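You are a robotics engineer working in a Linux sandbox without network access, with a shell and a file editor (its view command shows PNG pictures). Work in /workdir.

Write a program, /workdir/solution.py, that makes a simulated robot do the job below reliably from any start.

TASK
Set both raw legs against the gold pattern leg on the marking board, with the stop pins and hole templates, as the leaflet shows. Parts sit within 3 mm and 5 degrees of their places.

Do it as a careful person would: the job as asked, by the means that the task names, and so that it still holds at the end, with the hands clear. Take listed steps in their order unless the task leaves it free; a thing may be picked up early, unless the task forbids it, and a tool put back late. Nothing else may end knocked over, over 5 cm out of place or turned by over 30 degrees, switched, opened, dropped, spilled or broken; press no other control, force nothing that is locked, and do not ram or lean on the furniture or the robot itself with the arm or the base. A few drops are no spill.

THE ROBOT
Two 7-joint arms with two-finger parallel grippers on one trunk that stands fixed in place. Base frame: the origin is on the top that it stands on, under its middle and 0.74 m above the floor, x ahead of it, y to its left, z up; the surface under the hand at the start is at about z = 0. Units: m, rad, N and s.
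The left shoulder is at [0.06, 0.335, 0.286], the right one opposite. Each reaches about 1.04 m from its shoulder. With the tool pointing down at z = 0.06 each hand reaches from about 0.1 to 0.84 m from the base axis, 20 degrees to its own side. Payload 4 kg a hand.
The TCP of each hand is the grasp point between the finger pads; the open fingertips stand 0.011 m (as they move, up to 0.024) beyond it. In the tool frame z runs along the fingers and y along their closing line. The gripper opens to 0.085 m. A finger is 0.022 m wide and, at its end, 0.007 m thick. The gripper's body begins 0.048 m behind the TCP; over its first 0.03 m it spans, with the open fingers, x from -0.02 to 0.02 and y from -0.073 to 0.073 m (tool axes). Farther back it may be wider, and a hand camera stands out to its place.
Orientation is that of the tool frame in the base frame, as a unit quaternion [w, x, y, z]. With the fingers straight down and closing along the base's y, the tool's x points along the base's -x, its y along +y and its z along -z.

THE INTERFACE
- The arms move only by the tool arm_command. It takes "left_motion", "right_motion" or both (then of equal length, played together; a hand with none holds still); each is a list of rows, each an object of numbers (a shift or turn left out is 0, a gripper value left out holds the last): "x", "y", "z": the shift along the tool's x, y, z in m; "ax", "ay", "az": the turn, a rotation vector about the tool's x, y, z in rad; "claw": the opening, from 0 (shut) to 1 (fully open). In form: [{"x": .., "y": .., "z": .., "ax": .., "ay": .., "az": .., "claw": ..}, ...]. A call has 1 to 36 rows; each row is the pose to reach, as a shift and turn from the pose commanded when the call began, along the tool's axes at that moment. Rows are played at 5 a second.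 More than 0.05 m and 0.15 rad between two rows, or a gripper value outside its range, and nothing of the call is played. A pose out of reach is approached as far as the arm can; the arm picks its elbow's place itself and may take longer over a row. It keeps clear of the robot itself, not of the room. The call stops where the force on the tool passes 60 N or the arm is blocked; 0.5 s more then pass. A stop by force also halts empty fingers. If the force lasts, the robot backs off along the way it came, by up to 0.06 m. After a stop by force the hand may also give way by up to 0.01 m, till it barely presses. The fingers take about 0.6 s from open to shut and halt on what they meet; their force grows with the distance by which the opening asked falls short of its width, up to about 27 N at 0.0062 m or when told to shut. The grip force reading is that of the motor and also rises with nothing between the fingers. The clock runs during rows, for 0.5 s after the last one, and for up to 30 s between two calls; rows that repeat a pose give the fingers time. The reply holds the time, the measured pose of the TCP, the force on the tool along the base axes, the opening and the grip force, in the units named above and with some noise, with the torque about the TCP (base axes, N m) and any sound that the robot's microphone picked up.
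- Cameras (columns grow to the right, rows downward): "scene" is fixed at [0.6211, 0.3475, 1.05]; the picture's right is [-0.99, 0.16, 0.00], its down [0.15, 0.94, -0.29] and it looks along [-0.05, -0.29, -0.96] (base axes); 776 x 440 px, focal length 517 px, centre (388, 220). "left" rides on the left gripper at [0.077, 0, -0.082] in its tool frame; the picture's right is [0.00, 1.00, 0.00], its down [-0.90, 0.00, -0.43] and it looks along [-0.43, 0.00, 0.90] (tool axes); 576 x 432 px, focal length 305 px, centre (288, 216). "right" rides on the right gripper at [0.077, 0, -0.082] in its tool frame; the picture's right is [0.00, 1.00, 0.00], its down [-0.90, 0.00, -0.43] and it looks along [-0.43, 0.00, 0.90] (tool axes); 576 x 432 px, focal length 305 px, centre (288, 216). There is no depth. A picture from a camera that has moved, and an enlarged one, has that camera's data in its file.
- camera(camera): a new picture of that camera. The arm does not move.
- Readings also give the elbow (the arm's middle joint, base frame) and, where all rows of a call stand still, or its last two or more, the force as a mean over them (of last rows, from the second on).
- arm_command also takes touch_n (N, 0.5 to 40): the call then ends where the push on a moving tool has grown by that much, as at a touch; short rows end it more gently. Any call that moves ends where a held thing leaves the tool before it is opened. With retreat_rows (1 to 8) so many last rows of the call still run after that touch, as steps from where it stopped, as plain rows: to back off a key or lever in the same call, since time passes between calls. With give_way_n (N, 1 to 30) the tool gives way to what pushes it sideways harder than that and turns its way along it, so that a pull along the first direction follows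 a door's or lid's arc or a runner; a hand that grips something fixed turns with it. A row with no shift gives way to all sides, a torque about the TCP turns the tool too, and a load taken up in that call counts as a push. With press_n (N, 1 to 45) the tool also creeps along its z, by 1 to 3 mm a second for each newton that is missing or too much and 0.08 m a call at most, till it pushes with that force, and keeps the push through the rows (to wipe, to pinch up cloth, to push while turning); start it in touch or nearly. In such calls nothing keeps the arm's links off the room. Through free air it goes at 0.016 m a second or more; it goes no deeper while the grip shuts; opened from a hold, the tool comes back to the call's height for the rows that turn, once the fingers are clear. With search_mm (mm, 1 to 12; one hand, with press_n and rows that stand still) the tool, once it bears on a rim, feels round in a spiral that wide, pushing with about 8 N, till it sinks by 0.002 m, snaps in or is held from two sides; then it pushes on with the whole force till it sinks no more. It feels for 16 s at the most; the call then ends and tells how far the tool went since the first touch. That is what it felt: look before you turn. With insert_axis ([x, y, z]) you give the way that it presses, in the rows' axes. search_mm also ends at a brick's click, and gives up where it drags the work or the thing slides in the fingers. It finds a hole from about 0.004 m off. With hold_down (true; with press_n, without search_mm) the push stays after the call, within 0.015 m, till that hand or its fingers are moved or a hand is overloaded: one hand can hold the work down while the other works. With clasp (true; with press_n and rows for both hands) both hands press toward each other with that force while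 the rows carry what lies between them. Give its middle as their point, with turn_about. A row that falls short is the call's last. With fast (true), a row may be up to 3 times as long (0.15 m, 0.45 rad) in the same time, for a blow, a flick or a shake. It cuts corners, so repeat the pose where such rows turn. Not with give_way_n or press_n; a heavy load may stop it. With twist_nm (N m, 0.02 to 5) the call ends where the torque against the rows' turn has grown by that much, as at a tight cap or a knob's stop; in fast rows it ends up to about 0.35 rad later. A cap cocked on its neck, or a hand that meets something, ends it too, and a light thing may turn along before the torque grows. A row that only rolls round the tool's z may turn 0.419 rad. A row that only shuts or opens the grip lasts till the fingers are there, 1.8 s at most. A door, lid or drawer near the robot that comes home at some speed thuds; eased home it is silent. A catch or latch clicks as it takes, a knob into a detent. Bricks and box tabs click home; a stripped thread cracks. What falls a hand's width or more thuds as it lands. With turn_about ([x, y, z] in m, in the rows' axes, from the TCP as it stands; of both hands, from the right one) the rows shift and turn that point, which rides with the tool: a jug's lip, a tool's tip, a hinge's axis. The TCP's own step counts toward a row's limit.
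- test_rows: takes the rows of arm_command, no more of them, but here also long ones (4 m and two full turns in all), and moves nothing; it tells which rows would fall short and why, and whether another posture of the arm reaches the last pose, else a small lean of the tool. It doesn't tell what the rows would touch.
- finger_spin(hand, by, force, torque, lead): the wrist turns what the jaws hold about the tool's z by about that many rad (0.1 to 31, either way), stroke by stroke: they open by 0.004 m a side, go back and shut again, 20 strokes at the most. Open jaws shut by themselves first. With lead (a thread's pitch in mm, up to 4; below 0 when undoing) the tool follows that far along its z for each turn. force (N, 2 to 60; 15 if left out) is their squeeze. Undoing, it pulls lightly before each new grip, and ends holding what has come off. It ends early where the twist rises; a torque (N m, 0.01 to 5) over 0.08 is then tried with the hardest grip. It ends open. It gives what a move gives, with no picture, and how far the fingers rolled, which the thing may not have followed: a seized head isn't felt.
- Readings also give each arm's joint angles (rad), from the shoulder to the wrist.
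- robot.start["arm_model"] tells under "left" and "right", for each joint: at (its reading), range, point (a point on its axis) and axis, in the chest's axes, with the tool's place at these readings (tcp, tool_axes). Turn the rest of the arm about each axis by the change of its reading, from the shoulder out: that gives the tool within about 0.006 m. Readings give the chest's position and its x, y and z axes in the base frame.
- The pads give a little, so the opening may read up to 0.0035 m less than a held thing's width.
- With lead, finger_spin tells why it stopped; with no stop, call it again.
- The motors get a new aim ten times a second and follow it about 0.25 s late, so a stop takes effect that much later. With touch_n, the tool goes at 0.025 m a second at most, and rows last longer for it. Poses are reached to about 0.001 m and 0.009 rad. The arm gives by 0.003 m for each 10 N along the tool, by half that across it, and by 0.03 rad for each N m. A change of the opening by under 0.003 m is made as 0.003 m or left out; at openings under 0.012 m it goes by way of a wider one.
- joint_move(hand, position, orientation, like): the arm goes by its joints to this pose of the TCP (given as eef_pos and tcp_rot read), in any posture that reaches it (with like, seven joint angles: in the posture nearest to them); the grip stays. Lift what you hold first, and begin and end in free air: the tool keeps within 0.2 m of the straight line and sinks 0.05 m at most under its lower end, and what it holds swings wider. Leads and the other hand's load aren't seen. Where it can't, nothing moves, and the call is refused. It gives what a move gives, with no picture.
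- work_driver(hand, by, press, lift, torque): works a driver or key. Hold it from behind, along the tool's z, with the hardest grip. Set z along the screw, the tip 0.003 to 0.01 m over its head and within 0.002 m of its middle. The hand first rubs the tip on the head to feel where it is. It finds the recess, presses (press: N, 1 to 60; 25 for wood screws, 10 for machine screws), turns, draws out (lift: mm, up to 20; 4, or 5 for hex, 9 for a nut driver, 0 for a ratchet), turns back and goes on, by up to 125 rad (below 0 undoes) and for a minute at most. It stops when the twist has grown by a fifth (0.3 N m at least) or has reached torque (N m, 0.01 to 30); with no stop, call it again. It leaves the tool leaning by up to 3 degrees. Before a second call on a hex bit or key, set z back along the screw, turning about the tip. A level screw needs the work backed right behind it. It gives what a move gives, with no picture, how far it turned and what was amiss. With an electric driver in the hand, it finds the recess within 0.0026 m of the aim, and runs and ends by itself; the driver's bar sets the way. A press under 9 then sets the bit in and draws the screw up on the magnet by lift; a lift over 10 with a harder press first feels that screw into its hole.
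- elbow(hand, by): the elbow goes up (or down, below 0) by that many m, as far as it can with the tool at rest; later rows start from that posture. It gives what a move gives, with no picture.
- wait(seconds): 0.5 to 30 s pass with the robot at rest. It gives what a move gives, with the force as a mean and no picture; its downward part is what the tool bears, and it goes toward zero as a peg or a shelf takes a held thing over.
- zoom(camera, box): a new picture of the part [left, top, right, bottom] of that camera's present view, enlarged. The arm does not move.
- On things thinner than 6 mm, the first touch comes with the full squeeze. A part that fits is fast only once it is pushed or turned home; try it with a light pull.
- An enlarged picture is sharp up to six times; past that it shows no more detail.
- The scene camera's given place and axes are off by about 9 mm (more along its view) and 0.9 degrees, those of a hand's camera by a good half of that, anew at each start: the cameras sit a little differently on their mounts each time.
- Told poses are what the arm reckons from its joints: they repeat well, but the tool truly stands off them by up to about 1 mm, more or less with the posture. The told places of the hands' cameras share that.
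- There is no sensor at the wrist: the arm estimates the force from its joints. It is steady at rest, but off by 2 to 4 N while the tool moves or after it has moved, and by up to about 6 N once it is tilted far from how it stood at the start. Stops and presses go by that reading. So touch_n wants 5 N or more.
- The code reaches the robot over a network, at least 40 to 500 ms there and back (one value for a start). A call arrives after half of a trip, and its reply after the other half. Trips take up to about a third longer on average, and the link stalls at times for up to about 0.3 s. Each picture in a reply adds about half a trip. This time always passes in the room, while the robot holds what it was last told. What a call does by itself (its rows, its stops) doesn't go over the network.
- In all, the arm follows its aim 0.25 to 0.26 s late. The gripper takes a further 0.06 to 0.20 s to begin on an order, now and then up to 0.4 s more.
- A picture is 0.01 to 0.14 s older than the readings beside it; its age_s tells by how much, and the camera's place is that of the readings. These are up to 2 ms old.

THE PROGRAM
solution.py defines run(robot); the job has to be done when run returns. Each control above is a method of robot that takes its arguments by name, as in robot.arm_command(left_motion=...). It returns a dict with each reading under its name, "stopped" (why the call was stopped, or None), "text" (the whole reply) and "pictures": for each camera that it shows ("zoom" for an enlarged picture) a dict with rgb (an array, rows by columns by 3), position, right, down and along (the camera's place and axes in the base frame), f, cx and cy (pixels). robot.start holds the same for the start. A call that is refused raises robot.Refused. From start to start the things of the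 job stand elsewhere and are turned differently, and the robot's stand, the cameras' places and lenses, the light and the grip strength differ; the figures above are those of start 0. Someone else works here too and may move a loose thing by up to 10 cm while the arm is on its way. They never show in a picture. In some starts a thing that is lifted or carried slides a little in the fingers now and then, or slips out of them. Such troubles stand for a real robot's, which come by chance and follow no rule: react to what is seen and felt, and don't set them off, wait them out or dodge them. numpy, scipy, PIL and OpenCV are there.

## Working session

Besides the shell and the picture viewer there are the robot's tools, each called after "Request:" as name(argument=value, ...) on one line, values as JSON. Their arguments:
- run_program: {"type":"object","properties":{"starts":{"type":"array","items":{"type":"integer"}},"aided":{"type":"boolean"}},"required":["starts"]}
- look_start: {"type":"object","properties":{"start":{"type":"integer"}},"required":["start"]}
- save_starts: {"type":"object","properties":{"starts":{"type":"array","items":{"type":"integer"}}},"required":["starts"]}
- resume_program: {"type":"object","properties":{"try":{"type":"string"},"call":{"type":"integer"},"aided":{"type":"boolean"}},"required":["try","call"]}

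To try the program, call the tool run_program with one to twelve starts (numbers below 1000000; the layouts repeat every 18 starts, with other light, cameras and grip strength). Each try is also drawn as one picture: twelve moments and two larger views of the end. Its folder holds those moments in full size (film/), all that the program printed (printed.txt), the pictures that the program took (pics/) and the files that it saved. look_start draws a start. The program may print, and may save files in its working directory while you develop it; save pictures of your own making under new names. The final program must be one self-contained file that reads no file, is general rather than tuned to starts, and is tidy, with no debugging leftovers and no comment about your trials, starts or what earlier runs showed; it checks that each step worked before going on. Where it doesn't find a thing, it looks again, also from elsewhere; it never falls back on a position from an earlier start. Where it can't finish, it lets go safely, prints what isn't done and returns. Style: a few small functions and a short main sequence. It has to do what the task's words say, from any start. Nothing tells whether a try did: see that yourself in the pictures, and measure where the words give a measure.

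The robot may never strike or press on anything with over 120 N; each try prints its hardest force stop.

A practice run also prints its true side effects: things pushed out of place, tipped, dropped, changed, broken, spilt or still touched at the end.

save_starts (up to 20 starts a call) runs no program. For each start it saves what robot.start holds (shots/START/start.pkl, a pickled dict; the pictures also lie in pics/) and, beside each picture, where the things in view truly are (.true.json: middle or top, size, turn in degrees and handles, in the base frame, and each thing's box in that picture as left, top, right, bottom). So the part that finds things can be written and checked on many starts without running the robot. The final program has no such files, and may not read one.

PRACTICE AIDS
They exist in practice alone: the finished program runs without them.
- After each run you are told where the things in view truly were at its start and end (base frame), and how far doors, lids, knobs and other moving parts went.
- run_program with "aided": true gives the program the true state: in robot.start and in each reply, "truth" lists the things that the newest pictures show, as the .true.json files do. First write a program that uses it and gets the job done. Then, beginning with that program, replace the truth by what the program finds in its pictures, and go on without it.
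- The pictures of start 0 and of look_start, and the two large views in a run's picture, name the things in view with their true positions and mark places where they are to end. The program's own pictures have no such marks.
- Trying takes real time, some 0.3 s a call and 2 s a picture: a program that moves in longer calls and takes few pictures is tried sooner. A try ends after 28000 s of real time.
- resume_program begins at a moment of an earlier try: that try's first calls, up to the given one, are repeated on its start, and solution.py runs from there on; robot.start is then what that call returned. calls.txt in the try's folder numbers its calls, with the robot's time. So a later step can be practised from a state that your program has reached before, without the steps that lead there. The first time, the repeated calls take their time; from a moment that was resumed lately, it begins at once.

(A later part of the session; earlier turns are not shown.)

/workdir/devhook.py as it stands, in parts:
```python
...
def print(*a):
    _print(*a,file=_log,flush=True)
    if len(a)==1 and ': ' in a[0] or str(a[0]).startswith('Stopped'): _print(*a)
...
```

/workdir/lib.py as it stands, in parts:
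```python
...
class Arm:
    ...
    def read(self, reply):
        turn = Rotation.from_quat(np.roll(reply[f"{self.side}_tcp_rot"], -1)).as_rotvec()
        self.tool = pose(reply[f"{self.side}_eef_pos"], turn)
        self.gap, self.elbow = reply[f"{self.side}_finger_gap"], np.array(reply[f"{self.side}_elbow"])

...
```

```bash
cd /workdir && awk 'length>120 {print FILENAME":"FNR": "length}' src/*.py; python3 -m pyflakes lib.py 2>&1 | head; python3 - <<'E'
import ast
t=ast.parse(open('/workdir/lib.py').read())
F=[(n.end_lineno-n.lineno+1,n.name,bool(ast.get_docstring(n))) for n in ast.walk(t) if isinstance(n,ast.FunctionDef)]
print(len(F),sorted(F)[::-1][:25]); print([f[1] for f in F if not f[2] and f[0]>6])
E
grep -h -A12 "stop pin slipped" runs/02[6-9]*/log.txt | grep "identify stop pin.*OK\|Trying" | cut -c1-170; grep -h -B3 "Trying again: the stop pin slipped" runs/02[6-9]*/log.txt | grep "#" | cut -c1-150
```

```text
src/10_geometry.py:107: 122
src/20_things.py:61: 122
src/20_things.py:108: 123
src/30_planning.py:276: 123
src/40_vision.py:73: 133
src/40_vision.py:178: 121
src/60_bench.py:154: 125
src/70_job.py:78: 122
python3.13: No module named pyflakes
137 [(27, 'search', True), (27, 'lattice', True), (27, 'find_way', True), (27, 'cheapest_path', True), (27, '__init__', False), (26, 'insert', True), (24, 'moves', True), (24, 'detect', True), (23, 'carry_out', True), (21, 'fit', True), (19, 'grip_costs', True), (18, 'find_board', False), (17, 'choose', True), (16, 'run', False), (16, 'posture', True), (16, 'look_at', True), (16, 'calibrate', True), (14, 'take', True), (14, 'leg', False), (13, 'travel', True), (13, 'spots', True), (13, 'quality', True), (13, 'follow', True), (13, 'do_steps', True), (13, 'clearance', True)]
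['leg', 'pin', 'template', 'board', 'run', '__init__', 'hides', 'poses', '__init__', 'shows', '__init__', 'play', '__init__', 'find_board']
Trying again: the stop pin slipped out of the fingers
Trying again: the stop pin slipped out of the fingers
Trying again: the stop pin slipped out of the fingers
Trying again: the stop pin slipped out of the fingers
Trying again: the stop pin slipped out of the fingers
      #350 [ 344.4 -386.2   92. ] F [0.3, 0.7, -0.8] gap 0.0 STOP stopped in row 5 (left hand): the held thing left the tool; the commanded pose is no
      #618 [ 201.8 -237.8   28.1] F [-0.2, 0.0, 1.8] gap 9.6 
      #619 [ 201.8 -238.    60. ] F [0.3, 2.1, 0.8] gap 0.0 STOP stopped in row 8 (left hand): the held thing left the tool; the commanded pose is now
      #366 [ 254.3 -120.3   99.2] F [-1.1, 1.3, 2.0] gap 0.0 STOP stopped in row 10 (left hand): the held thing left the tool; the commanded pose is n
      #466 [444.  -14.7 123.8] F [0.3, -0.3, 1.7] gap 0.0 STOP stopped in row 10 (left hand): the held thing left the tool; the commanded pose is now 
      #338 [ 331.9 -399.5   59.8] F [0.5, 0.9, 2.3] gap 16.0 
      #339 [ 332.  -399.1   91.6] F [-0.1, 0.9, -1.7] gap 0.0 STOP stopped in row 8 (left hand): the held thing left the tool; the commanded pose is n
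```

```bash
cd /workdir && for r in 026_start3 029_start55 029_start67; do echo == $r; grep -A45 "Trying again: the stop pin slipped" runs/$r/log.txt | grep "identify stop pin.*OK\|Trying\|CHOOSE" | cut -c1-190; done; grep -h "elapsed\|^END" runs/029*/log.txt | cut -c1-40
```

```text
== 026_start3
Trying again: the stop pin slipped out of the fingers
    identify stop pin [ 268. -423.   15.] p106/109 OK stop pin [ 292.5 -422.2   28. ] yaw -179.6 tilt 0.0[TRUE err [ 2. -0.  0.] y-63 t0] [0.68 0.68 0.67 0.67]
CHOOSE far stop pin direct left stop pin [ 291.8 -420.2   28. ] yaw -179.4 tilt 0.0 cost 4.6 tilt 30/30 w16 cpu 0.5
== 029_start55
Trying again: the stop pin slipped out of the fingers
    identify stop pin [ 218. -130.   15.] p133/134 OK stop pin [ 208.9 -125.7   28. ] yaw -167.0 tilt 0.0[TRUE err [-1.  0. -0.] y-60 t0] [0.7 0.7 0.7 0.7]
CHOOSE left stop pin direct right stop pin [ 208.5 -125.3   28. ] yaw -166.9 tilt 0.0 cost 4.0 tilt 15/15 w16 cpu 0.9
Trying again: the stop pin slipped out of the fingers
    identify stop pin [502. -59.  15.] p160/162 OK stop pin [479.7 -61.5  17.4] yaw 163.3 tilt 101.6[TRUE err [-1.  2.  1.] y94 t108] [0.61 0.61 0.6  0.52]
CHOOSE far stop pin detour to stop pin [ 416.8 -180.1    8. ] yaw 9.1 tilt 90.0 left stop pin [478.8 -61.4  17. ] yaw 164.2 tilt 102.2 cost 26.3 tilt 13/0 w16 cpu 3.1
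== 029_start67
Trying again: the stop pin slipped out of the fingers
    identify stop pin [ 330. -403.   15.] p105/107 OK stop pin [ 331.9 -406.    28. ] yaw 15.9 tilt 0.0[TRUE err [ 1. -2.  0.] y-6 t0] [0.62 0.62 0.62 0.62]
CHOOSE far stop pin direct right stop pin [ 331.7 -404.6   28. ] yaw 15.8 tilt 0.0 cost 3.7 tilt 15/15 w16 cpu 0.3
CHOOSE near hole template direct right hole template [ 516.1 -493.    11. ] yaw 74.1 tilt 0.0 cost 5.5 tilt 0/0 w42 cpu 2.9
END cpu 121.167849338 board marking boar
END cpu 99.987230219 board marking board
END cpu 114.344656699 board marking boar
END cpu 71.099361619 board marking board
END cpu 72.80671713 board marking board 
END cpu 84.867767011 board marking board
END cpu 47.257792359 board marking board
END cpu 59.173519446 board marking board
END cpu 78.734079655 board marking board
END cpu 71.558334652 board marking board
END cpu 68.409626646 board marking board
END cpu 60.317715984 board marking board
```

View /workdir/runs/029_start55/film.png

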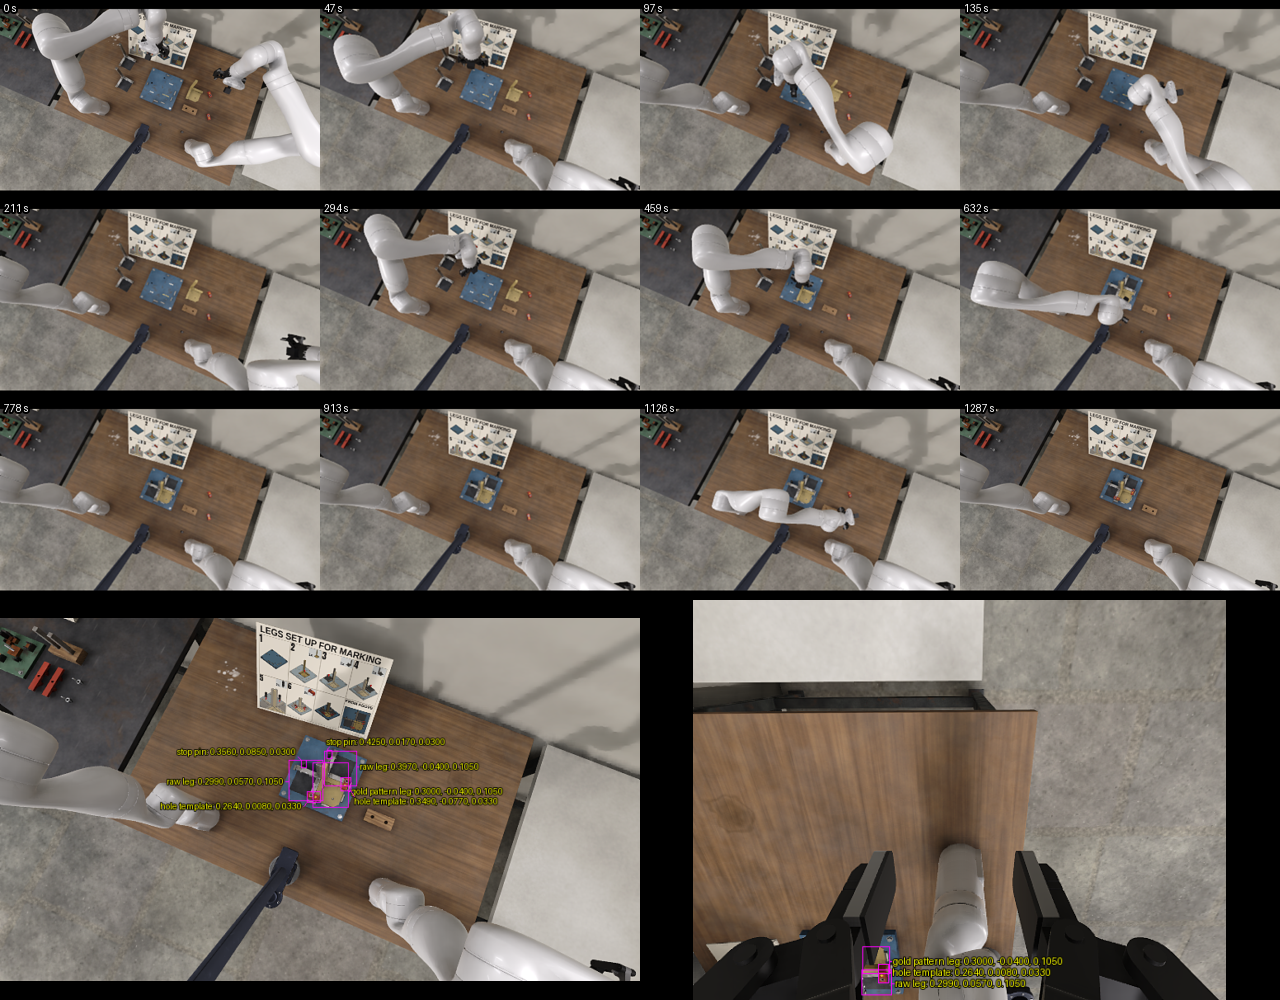

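```bash
cd /workdir && wc -l src/*.py && cat build.sh mk.sh && diff -r src src_ok029 && echo same && cat src/10_geometry.py src/20_things.py
```

```text
  147 src/10_geometry.py
  159 src/20_things.py
  305 src/30_planning.py
  247 src/40_vision.py
   86 src/50_arm.py
  239 src/60_bench.py
  213 src/70_job.py
 1396 total
#!/bin/bash
cd /workdir; cat src/*.py > lib.py
#!/bin/bash
cd /workdir; ./build.sh; cat lib.py devhook.py $1 > solution.py; python3 -c "import solution"
same
"""Set the pattern leg, two raw legs, two stop pins and two hole templates on the marking board.

Every thing is known by its shape and is found by fitting that shape to edges in the pictures.
Poses are 4 x 4 matrices in the base frame. Shapes are given in mm, all else in m and rad.
"""
from contextlib import suppress
from dataclasses import dataclass, replace
from functools import cache
from itertools import islice, pairwise, product

import cv2
import numpy as np
from numpy.linalg import inv, norm
from scipy.ndimage import gaussian_filter1d
from scipy.spatial import ConvexHull
from scipy.spatial.transform import Rotation

MM = 0.001


class Trouble(Exception):
    """A step did not work as planned."""


# ---------------------------------------------------------------- geometry

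def pose(position=(0, 0, 0), turn=(0, 0, 0)):
    matrix = np.eye(4)
    matrix[:3, :3] = Rotation.from_rotvec(turn).as_matrix()
    matrix[:3, 3] = position
    return matrix


def spin(x=0.0, y=0.0, z=0.0):
    """A turn by degrees about x, then y, then z."""
    return pose(turn=Rotation.from_euler("xyz", [x, y, z], degrees=True).as_rotvec())


def shifted(poses, shift):
    poses = np.array(poses)
    poses[..., :3, 3] += shift
    return poses


def raised(poses, height):
    return shifted(poses, (0, 0, height))


def apply(poses, points):
    return np.atleast_2d(points) @ poses[..., :3, :3].swapaxes(-1, -2) + poses[..., None, :3, 3]


def turn_of(matrix):
    return Rotation.from_matrix(matrix[..., :3, :3]).as_rotvec()


def difference(a, b):
    """Distance and angle between two poses."""
    return norm(a[:3, 3] - b[:3, 3]), norm(turn_of(inv(a) @ b))


def between(a, b, step, turn_step):
    """Evenly spaced poses on the straight way from a to b, without a."""
    distance, angle = difference(a, b)
    count = int(max(1, np.ceil(distance / step), np.ceil(angle / turn_step)))
    share = np.arange(1, count + 1)[:, None] / count
    poses = shifted(np.tile(a, (count, 1, 1)), share * (b[:3, 3] - a[:3, 3]))
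    poses[:, :3, :3] = a[:3, :3] @ Rotation.from_rotvec(share * turn_of(inv(a) @ b)).as_matrix()
    return poses


def unit(vectors):
    return vectors / np.maximum(norm(vectors, axis=-1, keepdims=True), 1e-12)


def box(x, y, z):
    return np.array(list(product(x, y, z)), float)


def circle(x, y, z, radius, corners=24):
    angle = np.arange(corners) * 2 * np.pi / corners
    return np.c_[x + radius * np.cos(angle), y + radius * np.sin(angle), np.full(corners, z)]


def lathe(x, y, *profile):
    return np.vstack([circle(x, y, z, radius) for z, radius in profile])


class Shape:
    """Convex pieces and flat round marks, with their edges cut into short bits."""

    def __init__(self, pieces, marks=(), bit=8):
        self.pieces = [piece * MM for piece in pieces]
        self.corners = np.vstack(self.pieces)
        self.middle = (self.corners.min(0) + self.corners.max(0)) / 2
        self.radius = norm(self.corners - self.middle, axis=1).max()
        hulls = [ConvexHull(piece) for piece in self.pieces]
        cores = np.array([piece.mean(0) for piece in self.pieces])
        self.balance = np.average(cores, 0, [hull.volume for hull in hulls])
        self.planes = [np.unique(hull.equations.round(7), axis=0) for hull in hulls]
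        edges = [(*edge, k) for k, hull in enumerate(hulls) for edge in self.edges_of(hull)]
        for ring in (circle(*mark) * MM for mark in marks):
            edges += [(a, b, (0, 0, 1), (0, 0, 1), -1) for a, b in zip(ring, np.roll(ring, 1, 0))]
        bits = []
        for a, b, left, right, k in edges:
            count = int(np.ceil(norm(b - a) / (bit * MM)))
            bits += [(a + (b - a) * (i + 0.5) / count, (b - a) / count / 2, left, right, (k, k, k)) for i in range(count)]
        bits = np.array(bits)
        at, left, right = bits[:, 0], bits[:, 2] * 0.3 * MM, bits[:, 3] * 0.3 * MM
        flush = (self.distance(at + left - right) < 0) | (self.distance(at - left + right) < 0)
        flush &= self.distance(at + left + right) > 0
        self.at, self.half, self.left, self.right, owner = bits[~flush].swapaxes(0, 1)
        self.owner = owner[:, 0].astype(int)    # the piece of each bit, or -1 for a mark
        bend = (self.left * self.right).sum(1)
        self.sharp = (bend < 0.8) | (bend > 0.99999)
        self.inner = self.at + 0.4 * (cores[self.owner] - self.at) * (self.owner >= 0)[:, None]
        points = np.vstack([self.corners, self.at, self.inner])
        self.skin = points[np.unique((points / (1.5 * bit * MM)).round(), axis=0, return_index=True)[1]]

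    @staticmethod
    def edges_of(hull):
        for i, (triangle, neighbours) in enumerate(zip(hull.simplices, hull.neighbors)):
            for k, j in enumerate(neighbours):
                left, right = hull.equations[[i, j], :3]
                if i < j and left @ right < 0.9999:
                    yield *hull.points[np.delete(triangle, k)], left, right

    def distance(self, points):
        """How far the points are outside the shape; never overstated."""
        return np.min([(p[:, :3] @ points.T + p[:, 3:]).max(0) for p in self.planes], axis=0)

    def hides(self, points, eye):
        hidden = np.zeros(len(points), bool)
        for planes in self.planes:
            height = points @ planes[:, :3].T + planes[:, 3] + MM
            slope = (eye - points) @ planes[:, :3].T + 1e-12
            enter = np.where(slope < 0, -height / slope, 0).max(1)
            leave = np.where(slope > 0, -height / slope, 1).min(1)
            hidden |= enter.clip(0, 1) < leave.clip(0, 1)
        return hidden

    def outline(self, eye):
        """The edge bits that show from the eye, which is given in the shape's frame."""
        sight = unit(eye - self.at)
        facing = np.sort([(self.left * sight).sum(1), (self.right * sight).sum(1)], axis=0)
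        shown = np.flatnonzero((facing[0] < 0) & (facing[1] > 0) | self.sharp & (facing[0] > 0.2))
        return shown[~self.hides(self.at[shown], eye)]


# ---------------------------------------------------------------- the things of the job

SURE = 0.45


@dataclass(eq=False)
class Kind:
    name: str
    shape: Shape
    colour: str = ""
    rests: tuple = (np.eye(4),)     # the ways in which it can lie on the table
    turns: int = 1                  # how often it looks the same in a turn about its own z
    grips: tuple = ()
    sink: float = 0.0               # how deep it goes into its seat
    lean: float = 90.0              # how far the tool may lean when it is seated, in degrees
    weight: float = 0.0             # in N, where it matters
    sure: float = SURE              # how well it has to show in a close picture to be believed
    ends: tuple = ()                # pairs of a light and a dark point, by which its ends are told apart


@dataclass(eq=False)
class Thing:
    kind: Kind
    pose: np.ndarray

    @property
    def middle(self):
        return apply(self.pose, self.kind.shape.middle)[0]

    @property
    def skin(self):
        return apply(self.pose, self.kind.shape.skin)

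    def moved(self, motion):
        return Thing(self.kind, motion @ self.pose)

    def off(self, place):
        """How far its points are from where that pose has them. Heights count less, as they are harder to see."""
        return norm((self.skin - Thing(self.kind, place).skin) * (1, 1, 0.35), axis=1).mean()


@dataclass(eq=False)
class Grip:
    pose: np.ndarray                # of the tool, in the thing's frame
    width: float
    cost: float


def fingertip(gap):
    """How far the fingertips stand beyond the TCP."""
    return np.interp(gap, [0.016, 0.042, 0.060, 0.085], [0.0242, 0.022, 0.0189, 0.0108])


def place(x, y, z, *turn):
    return pose(np.array([x, y, z]) * MM) @ spin(*turn)


def grips(frame, width, yaws, tilts, depth, sides=(0,), cost=0.0):
    """Grips from the frame's z side. Its origin lies on the pads by depth from the tips and by side from their middle."""
    return [Grip(frame @ spin(180, tilt, yaw) @ place(side, 0, depth - fingertip(width * MM) / MM),
                 width * MM, cost + abs(side) / 20) for yaw, tilt, side in product(yaws, tilts, sides)]


def low_grips(frame, yaws, cost):
    """Grips across a 16 mm rod along the frame's z that leave the fingers clear of what the rod lies on."""
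    return [grip for tilt in np.radians([30, 45, 60, 75, 90]) for grip in grips(
        frame, 16, yaws, np.degrees([tilt, -tilt]), (6.4 - 11 * np.cos(tilt)) / np.sin(tilt), cost=cost)]


def lying(shape, *turns):
    return [raised(turn, -apply(turn, shape.corners)[:, 2].min()) for turn in turns]


def leg(name, colour, sure, cut, holes):
    bar, length, edge = (-47.8, -32.2), (-47.8, 47.8), 41.75
    plate = [(-47.8, -47.8), (edge, -47.8), (edge, edge - cut), (edge - cut, edge), (-47.8, edge)]
    shape = Shape([box(bar, bar, (0, 177.8)), box(length, bar, (0, 15.8)), box(bar, length, (0, 15.8)),
                   np.array([(x, y, z) for x, y in plate for z in (0, 3)])], holes)
    yaws = range(0, 360, 90)
    holds = (grips(place(-40, -40, 160), 16, yaws, [0], 14, sides=(0, -6, 6))
             + grips(place(-40, -40, 160), 16, yaws, (-15, 15), 14, sides=(0, -10, 10))
             + grips(place(-40, -40, 145), 16, yaws, (-30, 30, -45, 45, -60, 60, -75, 75), 19))
    for height in (60, 85, 110):
        holds += low_grips(place(-40, -40, height), yaws, 7)
    for bar_end in (place(-40, 30, 8, -90), place(30, -40, 8, -90, 0, -90)):
        holds += grips(bar_end, 16, (0, 180), range(-60, 61, 20), 14, cost=7)
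    return Kind(name, shape, colour, lying(shape, spin(), spin(x=90), spin(y=-90)), 1, holds, 9 * MM, 20, 8, sure)


def pin():
    shape = Shape([lathe(0, 0, (14, 8), (54.5, 8), (56, 6.5)), lathe(0, 0, (0, 3.5), (2, 5), (14, 5))], bit=5)
    holds = grips(place(0, 0, 47), 16, [0], (0, -15, 15, -30, 30, -45, 45), 10)
    for height, cost in [(44, 1), (54, 4), (30, 3), (20, 4), (12, 5)]:
        holds += low_grips(place(0, 0, height), [0], cost)
    for depth, cost in [(5, 3), (2, 5)]:
        holds += grips(place(0, 0, 28, 90), 56, (0, 180), [0], depth, (0, -6, 6, -10, 10), cost)
    return Kind("stop pin", shape, "dark", lying(shape, spin(), spin(y=90)), 24, holds, 14 * MM,
                ends=[((0, 0, 7), (0, 0, 49))])


def template():
    feet = [box((-9, 9), (17 * side, 20.9 * side), (0, 10)) for side in (-1, 1)]
    shape = Shape([box((-9, 9), (-20.9, 20.9), (10, 22)), *feet, lathe(0, 8.2, (3, 1), (5, 2), (10, 2))],
                  [(0, 8.2, 22, 3.7), (0, -8.2, 22, 6.1), (0, -8.2, 22, 4.1)], bit=4)
    upright, around = range(-45, 46, 15), range(-180, 180, 15)
    holds = (grips(place(0, 0, 16), 42, (0, 180), upright, 7) + grips(place(0, 0, 17), 18, (90, 270), upright, 5, cost=0.5)
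             + grips(place(0, 0, 16), 18, (90, 270), around, 3, cost=2))
    for depth, cost in [(-1, 2), (-5, 4)]:
        holds += grips(place(0, 0, 11), 42, (0, 180), around, depth, cost=cost)
    rests = lying(shape, spin(), spin(y=90), spin(y=-90), spin(x=180), spin(x=90), spin(x=-90))
    dot_and_bush, peg_and_hole = ((0, 8, 22), (0, -8, 22)), ((0, 8, 4), (0, -8, 10))
    return Kind("hole template", shape, "red", rests, 1, holds, 10 * MM, sure=0.68, ends=[dot_and_bush, peg_and_hole])


def board():
    tops = [((-93.3, -88.8), (-58.4, -30.4)), ((-100.9, -94.8), (-12.5, 19.5)), ((102.1, 108.2), (-14.5, 1.5))]
    stops = [np.vstack([box(x, y, [24.1]), box(np.add(x, (-2, 2)), np.add(y, (-2, 2)), (16, 22.1))])
             for top in tops for x, y in (top, top[::-1])]
    dowel = lathe(-59.4, -59.4, (16, 3.25), (23, 3.25), (26, 1.5))
    holes = [(12.05, 80.2, 15.2, 5.5), (80.2, 12.05, 15.2, 5.5)]
    washers = [(x, y, 17.4, 8) for x, y in product((-106.1, 106.1), repeat=2)]
    slab = box((-119.4, 119.4), (-119.4, 119.4), (0, 16))
    return Kind("marking board", Shape([slab, dowel, *stops], holes + washers), "blue")


def leaflet():
    sheet = np.array([(x, y, z) for x, z in [(-96.5, 0), (96.5, 0), (53.5, 265)] for y in (-210, 210)], float)
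    return Kind("leaflet", Shape([sheet], bit=20), "pale")


GOLD = leg("gold pattern leg", "gold", SURE, 16.3, [(15, 15, 3, 3.75), (36, -40, 16, 2.5), (-40, 36, 16, 2.5)])
RAW = leg("raw leg", "grey", 0.55, 0, [])
PIN, TEMPLATE, BOARD, LEAFLET = pin(), template(), board(), leaflet()
BLOCK = Kind("pin block", Shape([box((-50, 50), (-22, 22), (0, 22))], [(-25, 0, 22, 5.5), (25, 0, 22, 5.5)], 5),
             "wood", turns=2)
WALL = Kind("wall", Shape([box((0, 500), (-1500, 1500), (0, 1500))], bit=1000))
STAND = Kind("robot's stand", Shape([
    lathe(0, 0, (0, 50), (85, 50)), box((-105, 72), (-27, 27), (85, 112)),
    np.vstack([circle(0, 0, 110, 22), circle(-215, 0, 1000, 22)]),
    *[lathe(60, y, (0, 57), (335, 57)) for y in (-330, 330)]], bit=1000))


@dataclass(eq=False)
class Step:
    name: str
    kind: Kind
    place: np.ndarray               # in the board's frame, whose x points to the leaflet
    bias: tuple = (0, 0, 0)         # mm off the place, away from other parts and toward the chamfers


STEPS = [Step("gold pattern leg", GOLD, place(-44.4, -44.4, 16, 0, 0, 180)),
         Step("left raw leg", RAW, place(-44.4, 51.6, 16, 0, 0, 90), (-0.6, 0.6, 0)),
         Step("far raw leg", RAW, place(51.6, -44.4, 16, 0, 0, -90), (0.6, -0.6, 0)),
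         Step("left stop pin", PIN, place(12.05, 80.2, 2), (0.6, 0, 0)),
         Step("far stop pin", PIN, place(80.2, 12.05, 2), (0, 0.6, 0)),
         Step("near hole template", TEMPLATE, place(-80.4, 3.6, 22, 0, 0, 180)),
         Step("right hole template", TEMPLATE, place(3.6, -80.4, 22, 0, 0, 90))]
```

```bash
cd /workdir && cat src/30_planning.py
```

```text
# ---------------------------------------------------------------- reach and free room

UPPER_ARM, FOREARM, WRIST_TO_TCP = 0.4208, 0.3145, 0.3095
ARM_WEIGHTS, SHOULDER_TORQUE = (17.2, 20.6, 10.6), 34.0     # N as if at the elbow, the wrist and the TCP; N m
CAMERA = pose((0.077, 0, -0.082)) @ spin(y=-25.5) @ spin(z=90)
BACK_OFF = pose((0, 0, -0.06))
FINGER_ROOM, LIFT = 10 * MM, 32 * MM
ALOFT = 0.3                         # above this height the hand is over all things
LINKS = np.array([link for link in product((-1, 0, 1), repeat=4) if 0 < norm(link) < 2])
RANDOM = np.random.default_rng(0)


def posture(shoulder, tools):
    """Joint angles with the elbow up, the elbow and wrist points, and how far the nearest limit is."""
    wrist = tools[:, :3, 3] - WRIST_TO_TCP * tools[:, :3, 2]
    x, y, z = (wrist - shoulder).T
    out, span, heading = np.hypot(x, y), np.sqrt(x * x + y * y + z * z), np.arctan2(y, x)
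    bend = np.arccos(np.clip((span**2 - UPPER_ARM**2 - FOREARM**2) / (2 * UPPER_ARM * FOREARM), -1, 1))
    lean = np.arctan2(out, z) - np.arctan2(FOREARM * np.sin(bend), UPPER_ARM + FOREARM * np.cos(bend))
    elbow = shoulder + UPPER_ARM * np.c_[np.sin(lean) * x / out, np.sin(lean) * y / out, np.cos(lean)]
    side, ahead = np.c_[-y, x, 0 * z] / out[:, None], unit(wrist - elbow)
    hand = np.stack([np.cross(side, ahead), side, ahead], axis=1) @ tools[:, :3, :3]
    twist, nod = np.arctan2(hand[:, 1, 2], hand[:, 0, 2]), np.arccos(hand[:, 2, 2].clip(-1, 1))
    roll = np.arctan2(-hand[:, 2, 1], hand[:, 2, 0])
    palm_to_shoulders = norm((abs(tools[:, :3, 3] - 0.095 * tools[:, :3, 2]) - abs(shoulder))[:, :2], axis=1)
    slack = np.min([2.48 - bend, bend - 0.3, 1.95 - nod, nod - 0.2, 1.8 - abs(twist), 2.75 - abs(roll),
                    2.4 - abs(heading), 5 * (out - 0.15), 20 * (palm_to_shoulders - 0.115)], axis=0)
    return np.c_[heading, lean, 0 * lean, bend, twist, nod, roll], elbow, wrist, slack


def strain(shoulder, tools, weight):
    """The share of the shoulder's strength that it takes to hold up the arm and that weight at each tool pose."""
    _, elbow, wrist, _ = posture(shoulder, tools)
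    levers = np.array([elbow, wrist, tools[:, :3, 3]]) - shoulder
    return norm(levers.T[:2] @ np.add(ARM_WEIGHTS, (0, 0, weight)), axis=0) / SHOULDER_TORQUE


def filled(x, y, z, radius):
    """Balls (x, y, z, radius) that fill a box given in mm."""
    axes = [np.linspace(a + radius, b - radius, int(np.ceil((b - a - 2 * radius) / (1.6 * radius))) + 1)
            for a, b in (x, y, z)]
    return box(*axes) @ np.eye(3, 4) * MM + (0, 0, 0, radius * MM)


@cache
def hand_balls(gap):
    """The hand in its tool frame, as balls; all but the fingers with room to spare."""
    y, tip = gap / 2 / MM, fingertip(gap) / MM
    finger = np.vstack([filled((-11, 11), (y, y + 7), (tip - 38, tip), 3.5),
                        filled((-11, 11), (y, y + 10), (tip - 24, tip - 8), 5),
                        filled((-11, 11), (y, y + 14), (tip - 44, tip - 18), 7),
                        filled((-14, 14), (y + 2, y + 34), (tip - 66, tip - 36), 14),
                        filled((-20, 20), (25, 77), (-100, -38), 20)])
    body = [filled((-28, 28), (-45, 45), (-110, -46), 28), filled((-46, 46), (-46, 46), (-265, -85), 46),
            filled((-54, 54), (-54, 54), (-364, -230), 54), filled((30, 92), (-54, 54), (-188, -130), 29),
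            filled((55, 105), (-25, 25), (-135, -73), 25)]
    return np.vstack([finger, finger * (1, -1, 1, 1), *body])


@cache
def hand_in_view(gap):
    """What the hand hides from its own camera."""
    y, tip = gap / 2 / MM - 1.5, fingertip(gap) / MM
    finger = np.vstack([box((-14, 14), (y, y + 17), [tip + 3]), box((-18, 18), (y, y + 44), [tip - 36]),
                        box((-24, 24), (max(y - 25, 5), 85), [-65])])
    return Kind("hand", Shape([finger, finger * (1, -1, 1), box((-28, 28), (-50, 50), (-70, -46))], bit=1000))


def clearance(balls, things):
    """For each set of balls, the least distance to the table and the things, up to 3 cm."""
    flat = balls.reshape(-1, 4)
    x, y, z, radii = np.float32(flat.T).copy()
    room, reach = np.minimum(z - radii, 0.03), radii + 0.03
    lows, highs = np.array([x, y, z]) - reach, np.array([x, y, z]) + reach
    for thing in things:
        corners = np.float32(apply(thing.pose, thing.kind.shape.corners))[..., None]
        near = np.flatnonzero(((lows < corners.max(0)) & (highs > corners.min(0))).all(0))
        if len(near):
            distance = thing.kind.shape.distance(apply(inv(thing.pose), flat[near, :3])) - radii[near]
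            room[near] = np.minimum(room[near], distance)
    return room.reshape(balls.shape[:-1]).min(-1)


def robot_balls(shoulder, tools, gap, load=None):
    """Hand, load and arm at each of the tool poses. The load's pose is in the tool frame."""
    balls = hand_balls(round(gap, 3))
    if load:
        balls = np.vstack([balls, load.skin @ np.eye(3, 4)])
    _, elbow, wrist, _ = posture(shoulder, tools)
    share = np.linspace(0, 1, 6)[:, None, None]
    links = np.vstack([elbow + share * (wrist - elbow), elbow + 0.45 * share * (shoulder - elbow)]).swapaxes(0, 1)
    sway = 0.03 * (tools[:, 2, 3:] < ALOFT) * np.r_[0 * balls[:, 3], np.linspace(1, 0, 6), np.linspace(1, 0.5, 6)]
    radii = np.r_[balls[:, 3], np.linspace(0.09, 0.06, 6), np.linspace(0.09, 0.07, 6)] + sway
    return np.dstack([np.concatenate([apply(tools, balls[:, :3]), links], axis=1), radii])


def body_of(shoulder, tool):
    """An arm with its hand at that pose, as something for the other arm to keep clear of."""
    _, elbow, wrist, _ = posture(shoulder, tool[None])
    ball = 0.053 * unit(box(*[(-1, 0, 1)] * 3))
    links = [np.vstack([a + ball, b + ball]) for a, b in pairwise([shoulder, elbow, wrist])]
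    hand = apply(tool, box((-0.05, 0.1), (-0.075, 0.075), (-0.36, 0.025)))
    return Thing(Kind("arm", Shape([piece / MM for piece in links + [hand]], bit=1000)), np.eye(4))


def parking_poses(shoulder, things):
    """Free tool poses with the arm folded up, first those farthest to its own side."""
    tools = np.array([pose(shoulder) @ spin(z=np.sign(shoulder[1]) * heading) @ place(220 + heading, 0, 150, 180)
                      for heading in range(90, -31, -15)])
    return tools[np.isfinite(effort(shoulder, tools, 0.085, things))]


def effort(shoulder, tools, gap, things, load=None):
    """How awkward each tool pose is: infinite if it is out of reach or touches something."""
    slack = posture(shoulder, tools)[3]
    room = np.zeros(len(tools))
    if (slack > 0).any():
        room[slack > 0] = clearance(robot_balls(shoulder, tools[slack > 0], gap, load), things)
    return np.where(room > 1 * MM, 0.006 / (room + 1e-9) + (0.5 - slack).clip(0), np.inf)


def lattice(shoulder, start, goal):
    """Tool poses by four whole numbers: swing about the shoulder, reach, height and turn. The start is at zero.

    Returns the function that gives the poses, and the numbers of the goal."""
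    x, y, z = (np.array([start[:3, 3], goal[:3, 3]]) - shoulder).T
    first, last = np.c_[np.arctan2(y, x), np.hypot(x, y), z, (0, 1)]
    turn = turn_of(pose(turn=(0, 0, first[0] - last[0])) @ goal @ inv(start))

    def poses(changes, rounds):
        heading, out, up, share = (first + changes).T
        swing = Rotation.from_rotvec(np.outer(changes[:, 0] + 2 * np.pi * rounds * share, (0, 0, 1)))
        tools = np.tile(start, (len(changes), 1, 1))
        tools[:, :3, :3] = (swing * Rotation.from_rotvec(np.outer(share, turn))).as_matrix() @ start[:3, :3]
        tools[:, :3, 3] = shoulder + np.c_[out * np.cos(heading), out * np.sin(heading), up]
        return tools

    roll = posture(shoulder, poses(np.linspace(0 * first, last - first, 40), 0))[0][:, 6]
    rounds = round((np.unwrap(roll)[-1] - roll[-1]) / (2 * np.pi))
    mesh = np.array([0.05, 0.022, 0.025, 0.22 / max(norm(turn + (0, 0, 2 * np.pi * rounds)), 0.22)])
    end = ((last - first) / mesh).round().astype(int)
    end[3] = max(end[3], 1)

    def nodes(numbers):
        share = np.where(end != 0, numbers / np.where(end, end, 1), numbers[:, 3:] / end[3]).clip(0, 1)
        return poses(numbers * mesh + share * (last - first - end * mesh), rounds)

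    return nodes, end


def carrying(shoulder, tools, load, things):
    """How bad a fall of the load would be from each tool pose; infinite where the arm cannot hold it up."""
    height = apply(tools, load.skin)[..., 2].min(1)
    ground = apply(tools, load.middle) * (1, 1, 0) @ np.eye(3, 4) + (0, 0, 0.06, 0.03)
    harm = 15 * height + 30 * (0.03 - clearance(ground, things))
    return np.where(strain(shoulder, tools, load.kind.weight) < 1, harm, np.inf)


def cheapest_path(tolls, toll_of, first, last, limit):
    """The cheapest chain of cells of the array from first to last, by A* search. Unknown tolls are asked for."""
    def cells(indices):
        return np.transpose(np.unravel_index(indices, tolls.shape))

    flat, links = tolls.reshape(-1), LINKS @ tolls.strides // tolls.itemsize
    start, goal = np.ravel_multi_index(np.transpose([first, last]), tolls.shape)
    spent, before, front = np.full(flat.size, np.inf), np.zeros(flat.size, int), np.array([start])
    spent[start] = asked = 0
    while len(front) and asked < 50000:
        ahead = norm(cells(front) - last, axis=1)
        outlook = spent[front] + 2.2 * ahead
        if outlook.min() >= min(spent[goal], limit):
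            break
        now, front = np.split(front[outlook.argsort()], [2 + len(front) // 30])
        near = now[:, None] + links
        fresh = np.unique(near[np.isnan(flat[near])])
        flat[fresh], asked = toll_of(cells(fresh)) if len(fresh) else 0, asked + len(fresh)
        costs = spent[now, None] + flat[near] * norm(LINKS, axis=1)
        better = np.argwhere(costs < spent[near])
        better = tuple(better[np.argsort(-costs[tuple(better.T)])].T)
        spent[near[better]], before[near[better]] = costs[better], now[better[0]]
        front = np.union1d(front, near[better])
    path = [goal]
    while path[0] != start and np.isfinite(spent[goal]):
        path.insert(0, before[path[0]])
    return cells(path), spent[goal]


def find_way(shoulder, start, goal, gap, things, load=None, limit=np.inf):
    """Poses from start to goal that keep clear of the things, closer together where it is tight, and their cost."""
    if load:                        # a fallen leg may reach under the leaflet
        skin = load.moved(start).skin @ np.eye(3, 4)
        things = [thing for thing in things if thing.kind is not LEAFLET or clearance(skin, [thing]) > 0]
    nodes, end = lattice(shoulder, start, goal)
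    origin = (12, 12, 2, 1) - np.minimum(end, 0)
    tolls = np.pad(np.full(abs(end) + (23, 23, 13, 1), np.nan), 1, constant_values=np.inf)

    def toll_of(cells):
        tools = nodes(cells - origin)
        costs = effort(shoulder, tools, gap, things, load)
        return 0.3 + costs + 5 * costs**2 + (carrying(shoulder, tools, load, things) if load else 0)

    cramped, blocked = np.isinf(effort(shoulder, np.array([start, goal]), gap, things, load))
    for _ in range(0 if blocked else 12):
        path, cost = cheapest_path(tolls, toll_of, origin, origin + end, limit)
        if np.isinf(cost):
            break
        stretches = [between(a, b, 0.008, 0.04) for a, b in pairwise(nodes(path - origin))]
        costs = [effort(shoulder, stretch, gap, things, load) for stretch in stretches]
        bad = [k for k in range(int(cramped), len(costs)) if np.isinf(costs[k]).any()]
        if not bad:
            way = np.vstack(stretches)
            return way[(np.hstack(costs) > 0.6) | (np.arange(len(way))[::-1] % 3 == 0)], cost
        tolls[tuple(path[max(bad[0], 1)])] = np.inf
    return None, np.inf


def lift_off(shoulder, tool, gap, things, load):
    """The tool pose at which the load can be lifted: this one, or one to which it can be drawn over the table."""
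    inward = unit((shoulder - tool[:3, 3]) * (1, 1, 0))
    for distance, heading in product(np.arange(0, 0.25, 0.02), (0, 20, -20, 40, -40, 60, -60)):
        goal = shifted(tool, apply(spin(z=heading), distance * inward)[0])
        way = raised(between(tool, goal, 0.01, 1), 4 * MM)
        if (strain(shoulder, raised(goal[None], LIFT), load.kind.weight) < 0.99
                and (not distance or np.isfinite(effort(shoulder, way, gap, things, load)).all())):
            return goal
    raise Trouble(f"the {load.kind.name} stands too far out")


@dataclass
class Move:
    """One way to take a thing and set it down at a goal."""
    arm: "Arm"
    thing: Thing
    grip: Grip                      # in the frame of the thing as it lies
    goal: np.ndarray
    cost: float
    step: Step = None               # the step whose place the goal is, if any

    @property
    def tool(self):
        return self.thing.pose @ self.grip.pose


def same_turns(kind):
    return np.array([spin(z=360 * k / kind.turns) for k in range(kind.turns)])


def grip_costs(arm, kind, at, things, lean=90):
    """For each of its like turns and each grip, how awkward it is to come to or leave a thing at that pose."""
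    tools = at @ same_turns(kind)[:, None] @ np.array([grip.pose for grip in kind.grips])
    widths, down = np.array([grip.width for grip in kind.grips]), -tools[..., 2, 2]
    slant = abs(tools[..., 2, 1])
    lever = norm((apply(tools, (0, 0, 0.012)) - apply(at, kind.shape.balance))[..., 0, :2], axis=-1)
    costs = np.where((slant < 0.4) & (down > np.cos(np.radians(lean))) & (lever < 0.08),
                     3 * (1 - down) + 4 * slant + (lever / 0.03)**3, np.inf)
    costs += 60 * (strain(arm.shoulder, tools.reshape(-1, 4, 4), kind.weight).reshape(costs.shape) - 0.96).clip(0)
    costs += sum(3 * np.exp(-(((tools - tried) * (2, 2, 2, 15))**2).sum((2, 3))) for tried in arm.tried)
    things = things + [arm.neighbour]
    with_it = things + [Thing(kind, at)]
    for width in set(widths):
        for step, lift, gap, around in [(np.eye(4), 0, width + FINGER_ROOM, with_it), (np.eye(4), 0, width, things),
                                        (np.eye(4), LIFT, width, things), (BACK_OFF, 0, width + FINGER_ROOM, with_it)]:
            left = (widths == width) & np.isfinite(costs)
            if left.any():
                costs[left] += effort(arm.shoulder, raised(tools[left] @ step, lift), gap, around) / 2
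    return costs


def free_spots(kind, things, board, count):
    """Random poses in which a thing of that kind could lie on the table with room around it."""
    found = []
    while len(found) < count:
        rest = kind.rests[max(RANDOM.integers(-1, len(kind.rests)), 0)]
        spot = board.pose @ pose(RANDOM.uniform((-0.3, -0.42, 0), (0.16, 0.42, 0))) @ spin(z=RANDOM.uniform(0, 360)) @ rest
        if clearance(apply(spot, kind.shape.skin) * (1, 1, 0) @ np.eye(3, 4) + (0, 0, 0.05, 0.02), things) > 0.025:
            found.append(spot)
    return found


def moves(arms, thing, goal, things, spots):
    """The easiest moves of the thing to the goal; or, with spots, to one of those from which it can get there."""
    kind, turns, places = thing.kind, same_turns(thing.kind), np.array([goal, *spots])
    own = np.array([grip.cost for grip in kind.grips])
    taking = np.array([grip_costs(arm, kind, thing.pose, things) for arm in arms]) + own
    if np.isinf(taking).all():
        return
    setting = np.array([[grip_costs(arm, kind, at, things, 90 if count else kind.lean) for arm in arms]
                        for count, at in enumerate(places)])
    easiest, onward = setting.min(2), np.r_[0, np.full(len(spots), np.inf)]
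    for _ in range(3 if spots else 0):
        onward[1:] = 10 + (easiest[1:] + own + (easiest + onward[:, None, None]).min(0)).min((1, 2))
    onward += [4 * difference(thing.pose, at)[0] + 10 * difference(at, goal)[0] for at in places]
    onward[0] += np.inf if spots else 0
    goals = places[:, None, None] @ turns @ inv(turns)[:, None]
    turning = 0.2 * norm(turn_of((inv(thing.pose) @ goals).reshape(-1, 4, 4)), axis=1).reshape(goals.shape[:3])
    total = taking[:, :, None] + setting[:, :, None] + (turning + onward[:, None, None])[:, None, ..., None]
    while np.isfinite(total.min()):
        at, arm, taken, put, grip = best = np.unravel_index(total.argmin(), total.shape)
        yield Move(arms[arm], thing, replace(kind.grips[grip], pose=turns[taken] @ kind.grips[grip].pose),
                   goals[at, taken, put], total[best])
        total[at, arm] += 0.3
        total[at, arm, :, :, grip] += 0.5
        total[best] = np.inf
```

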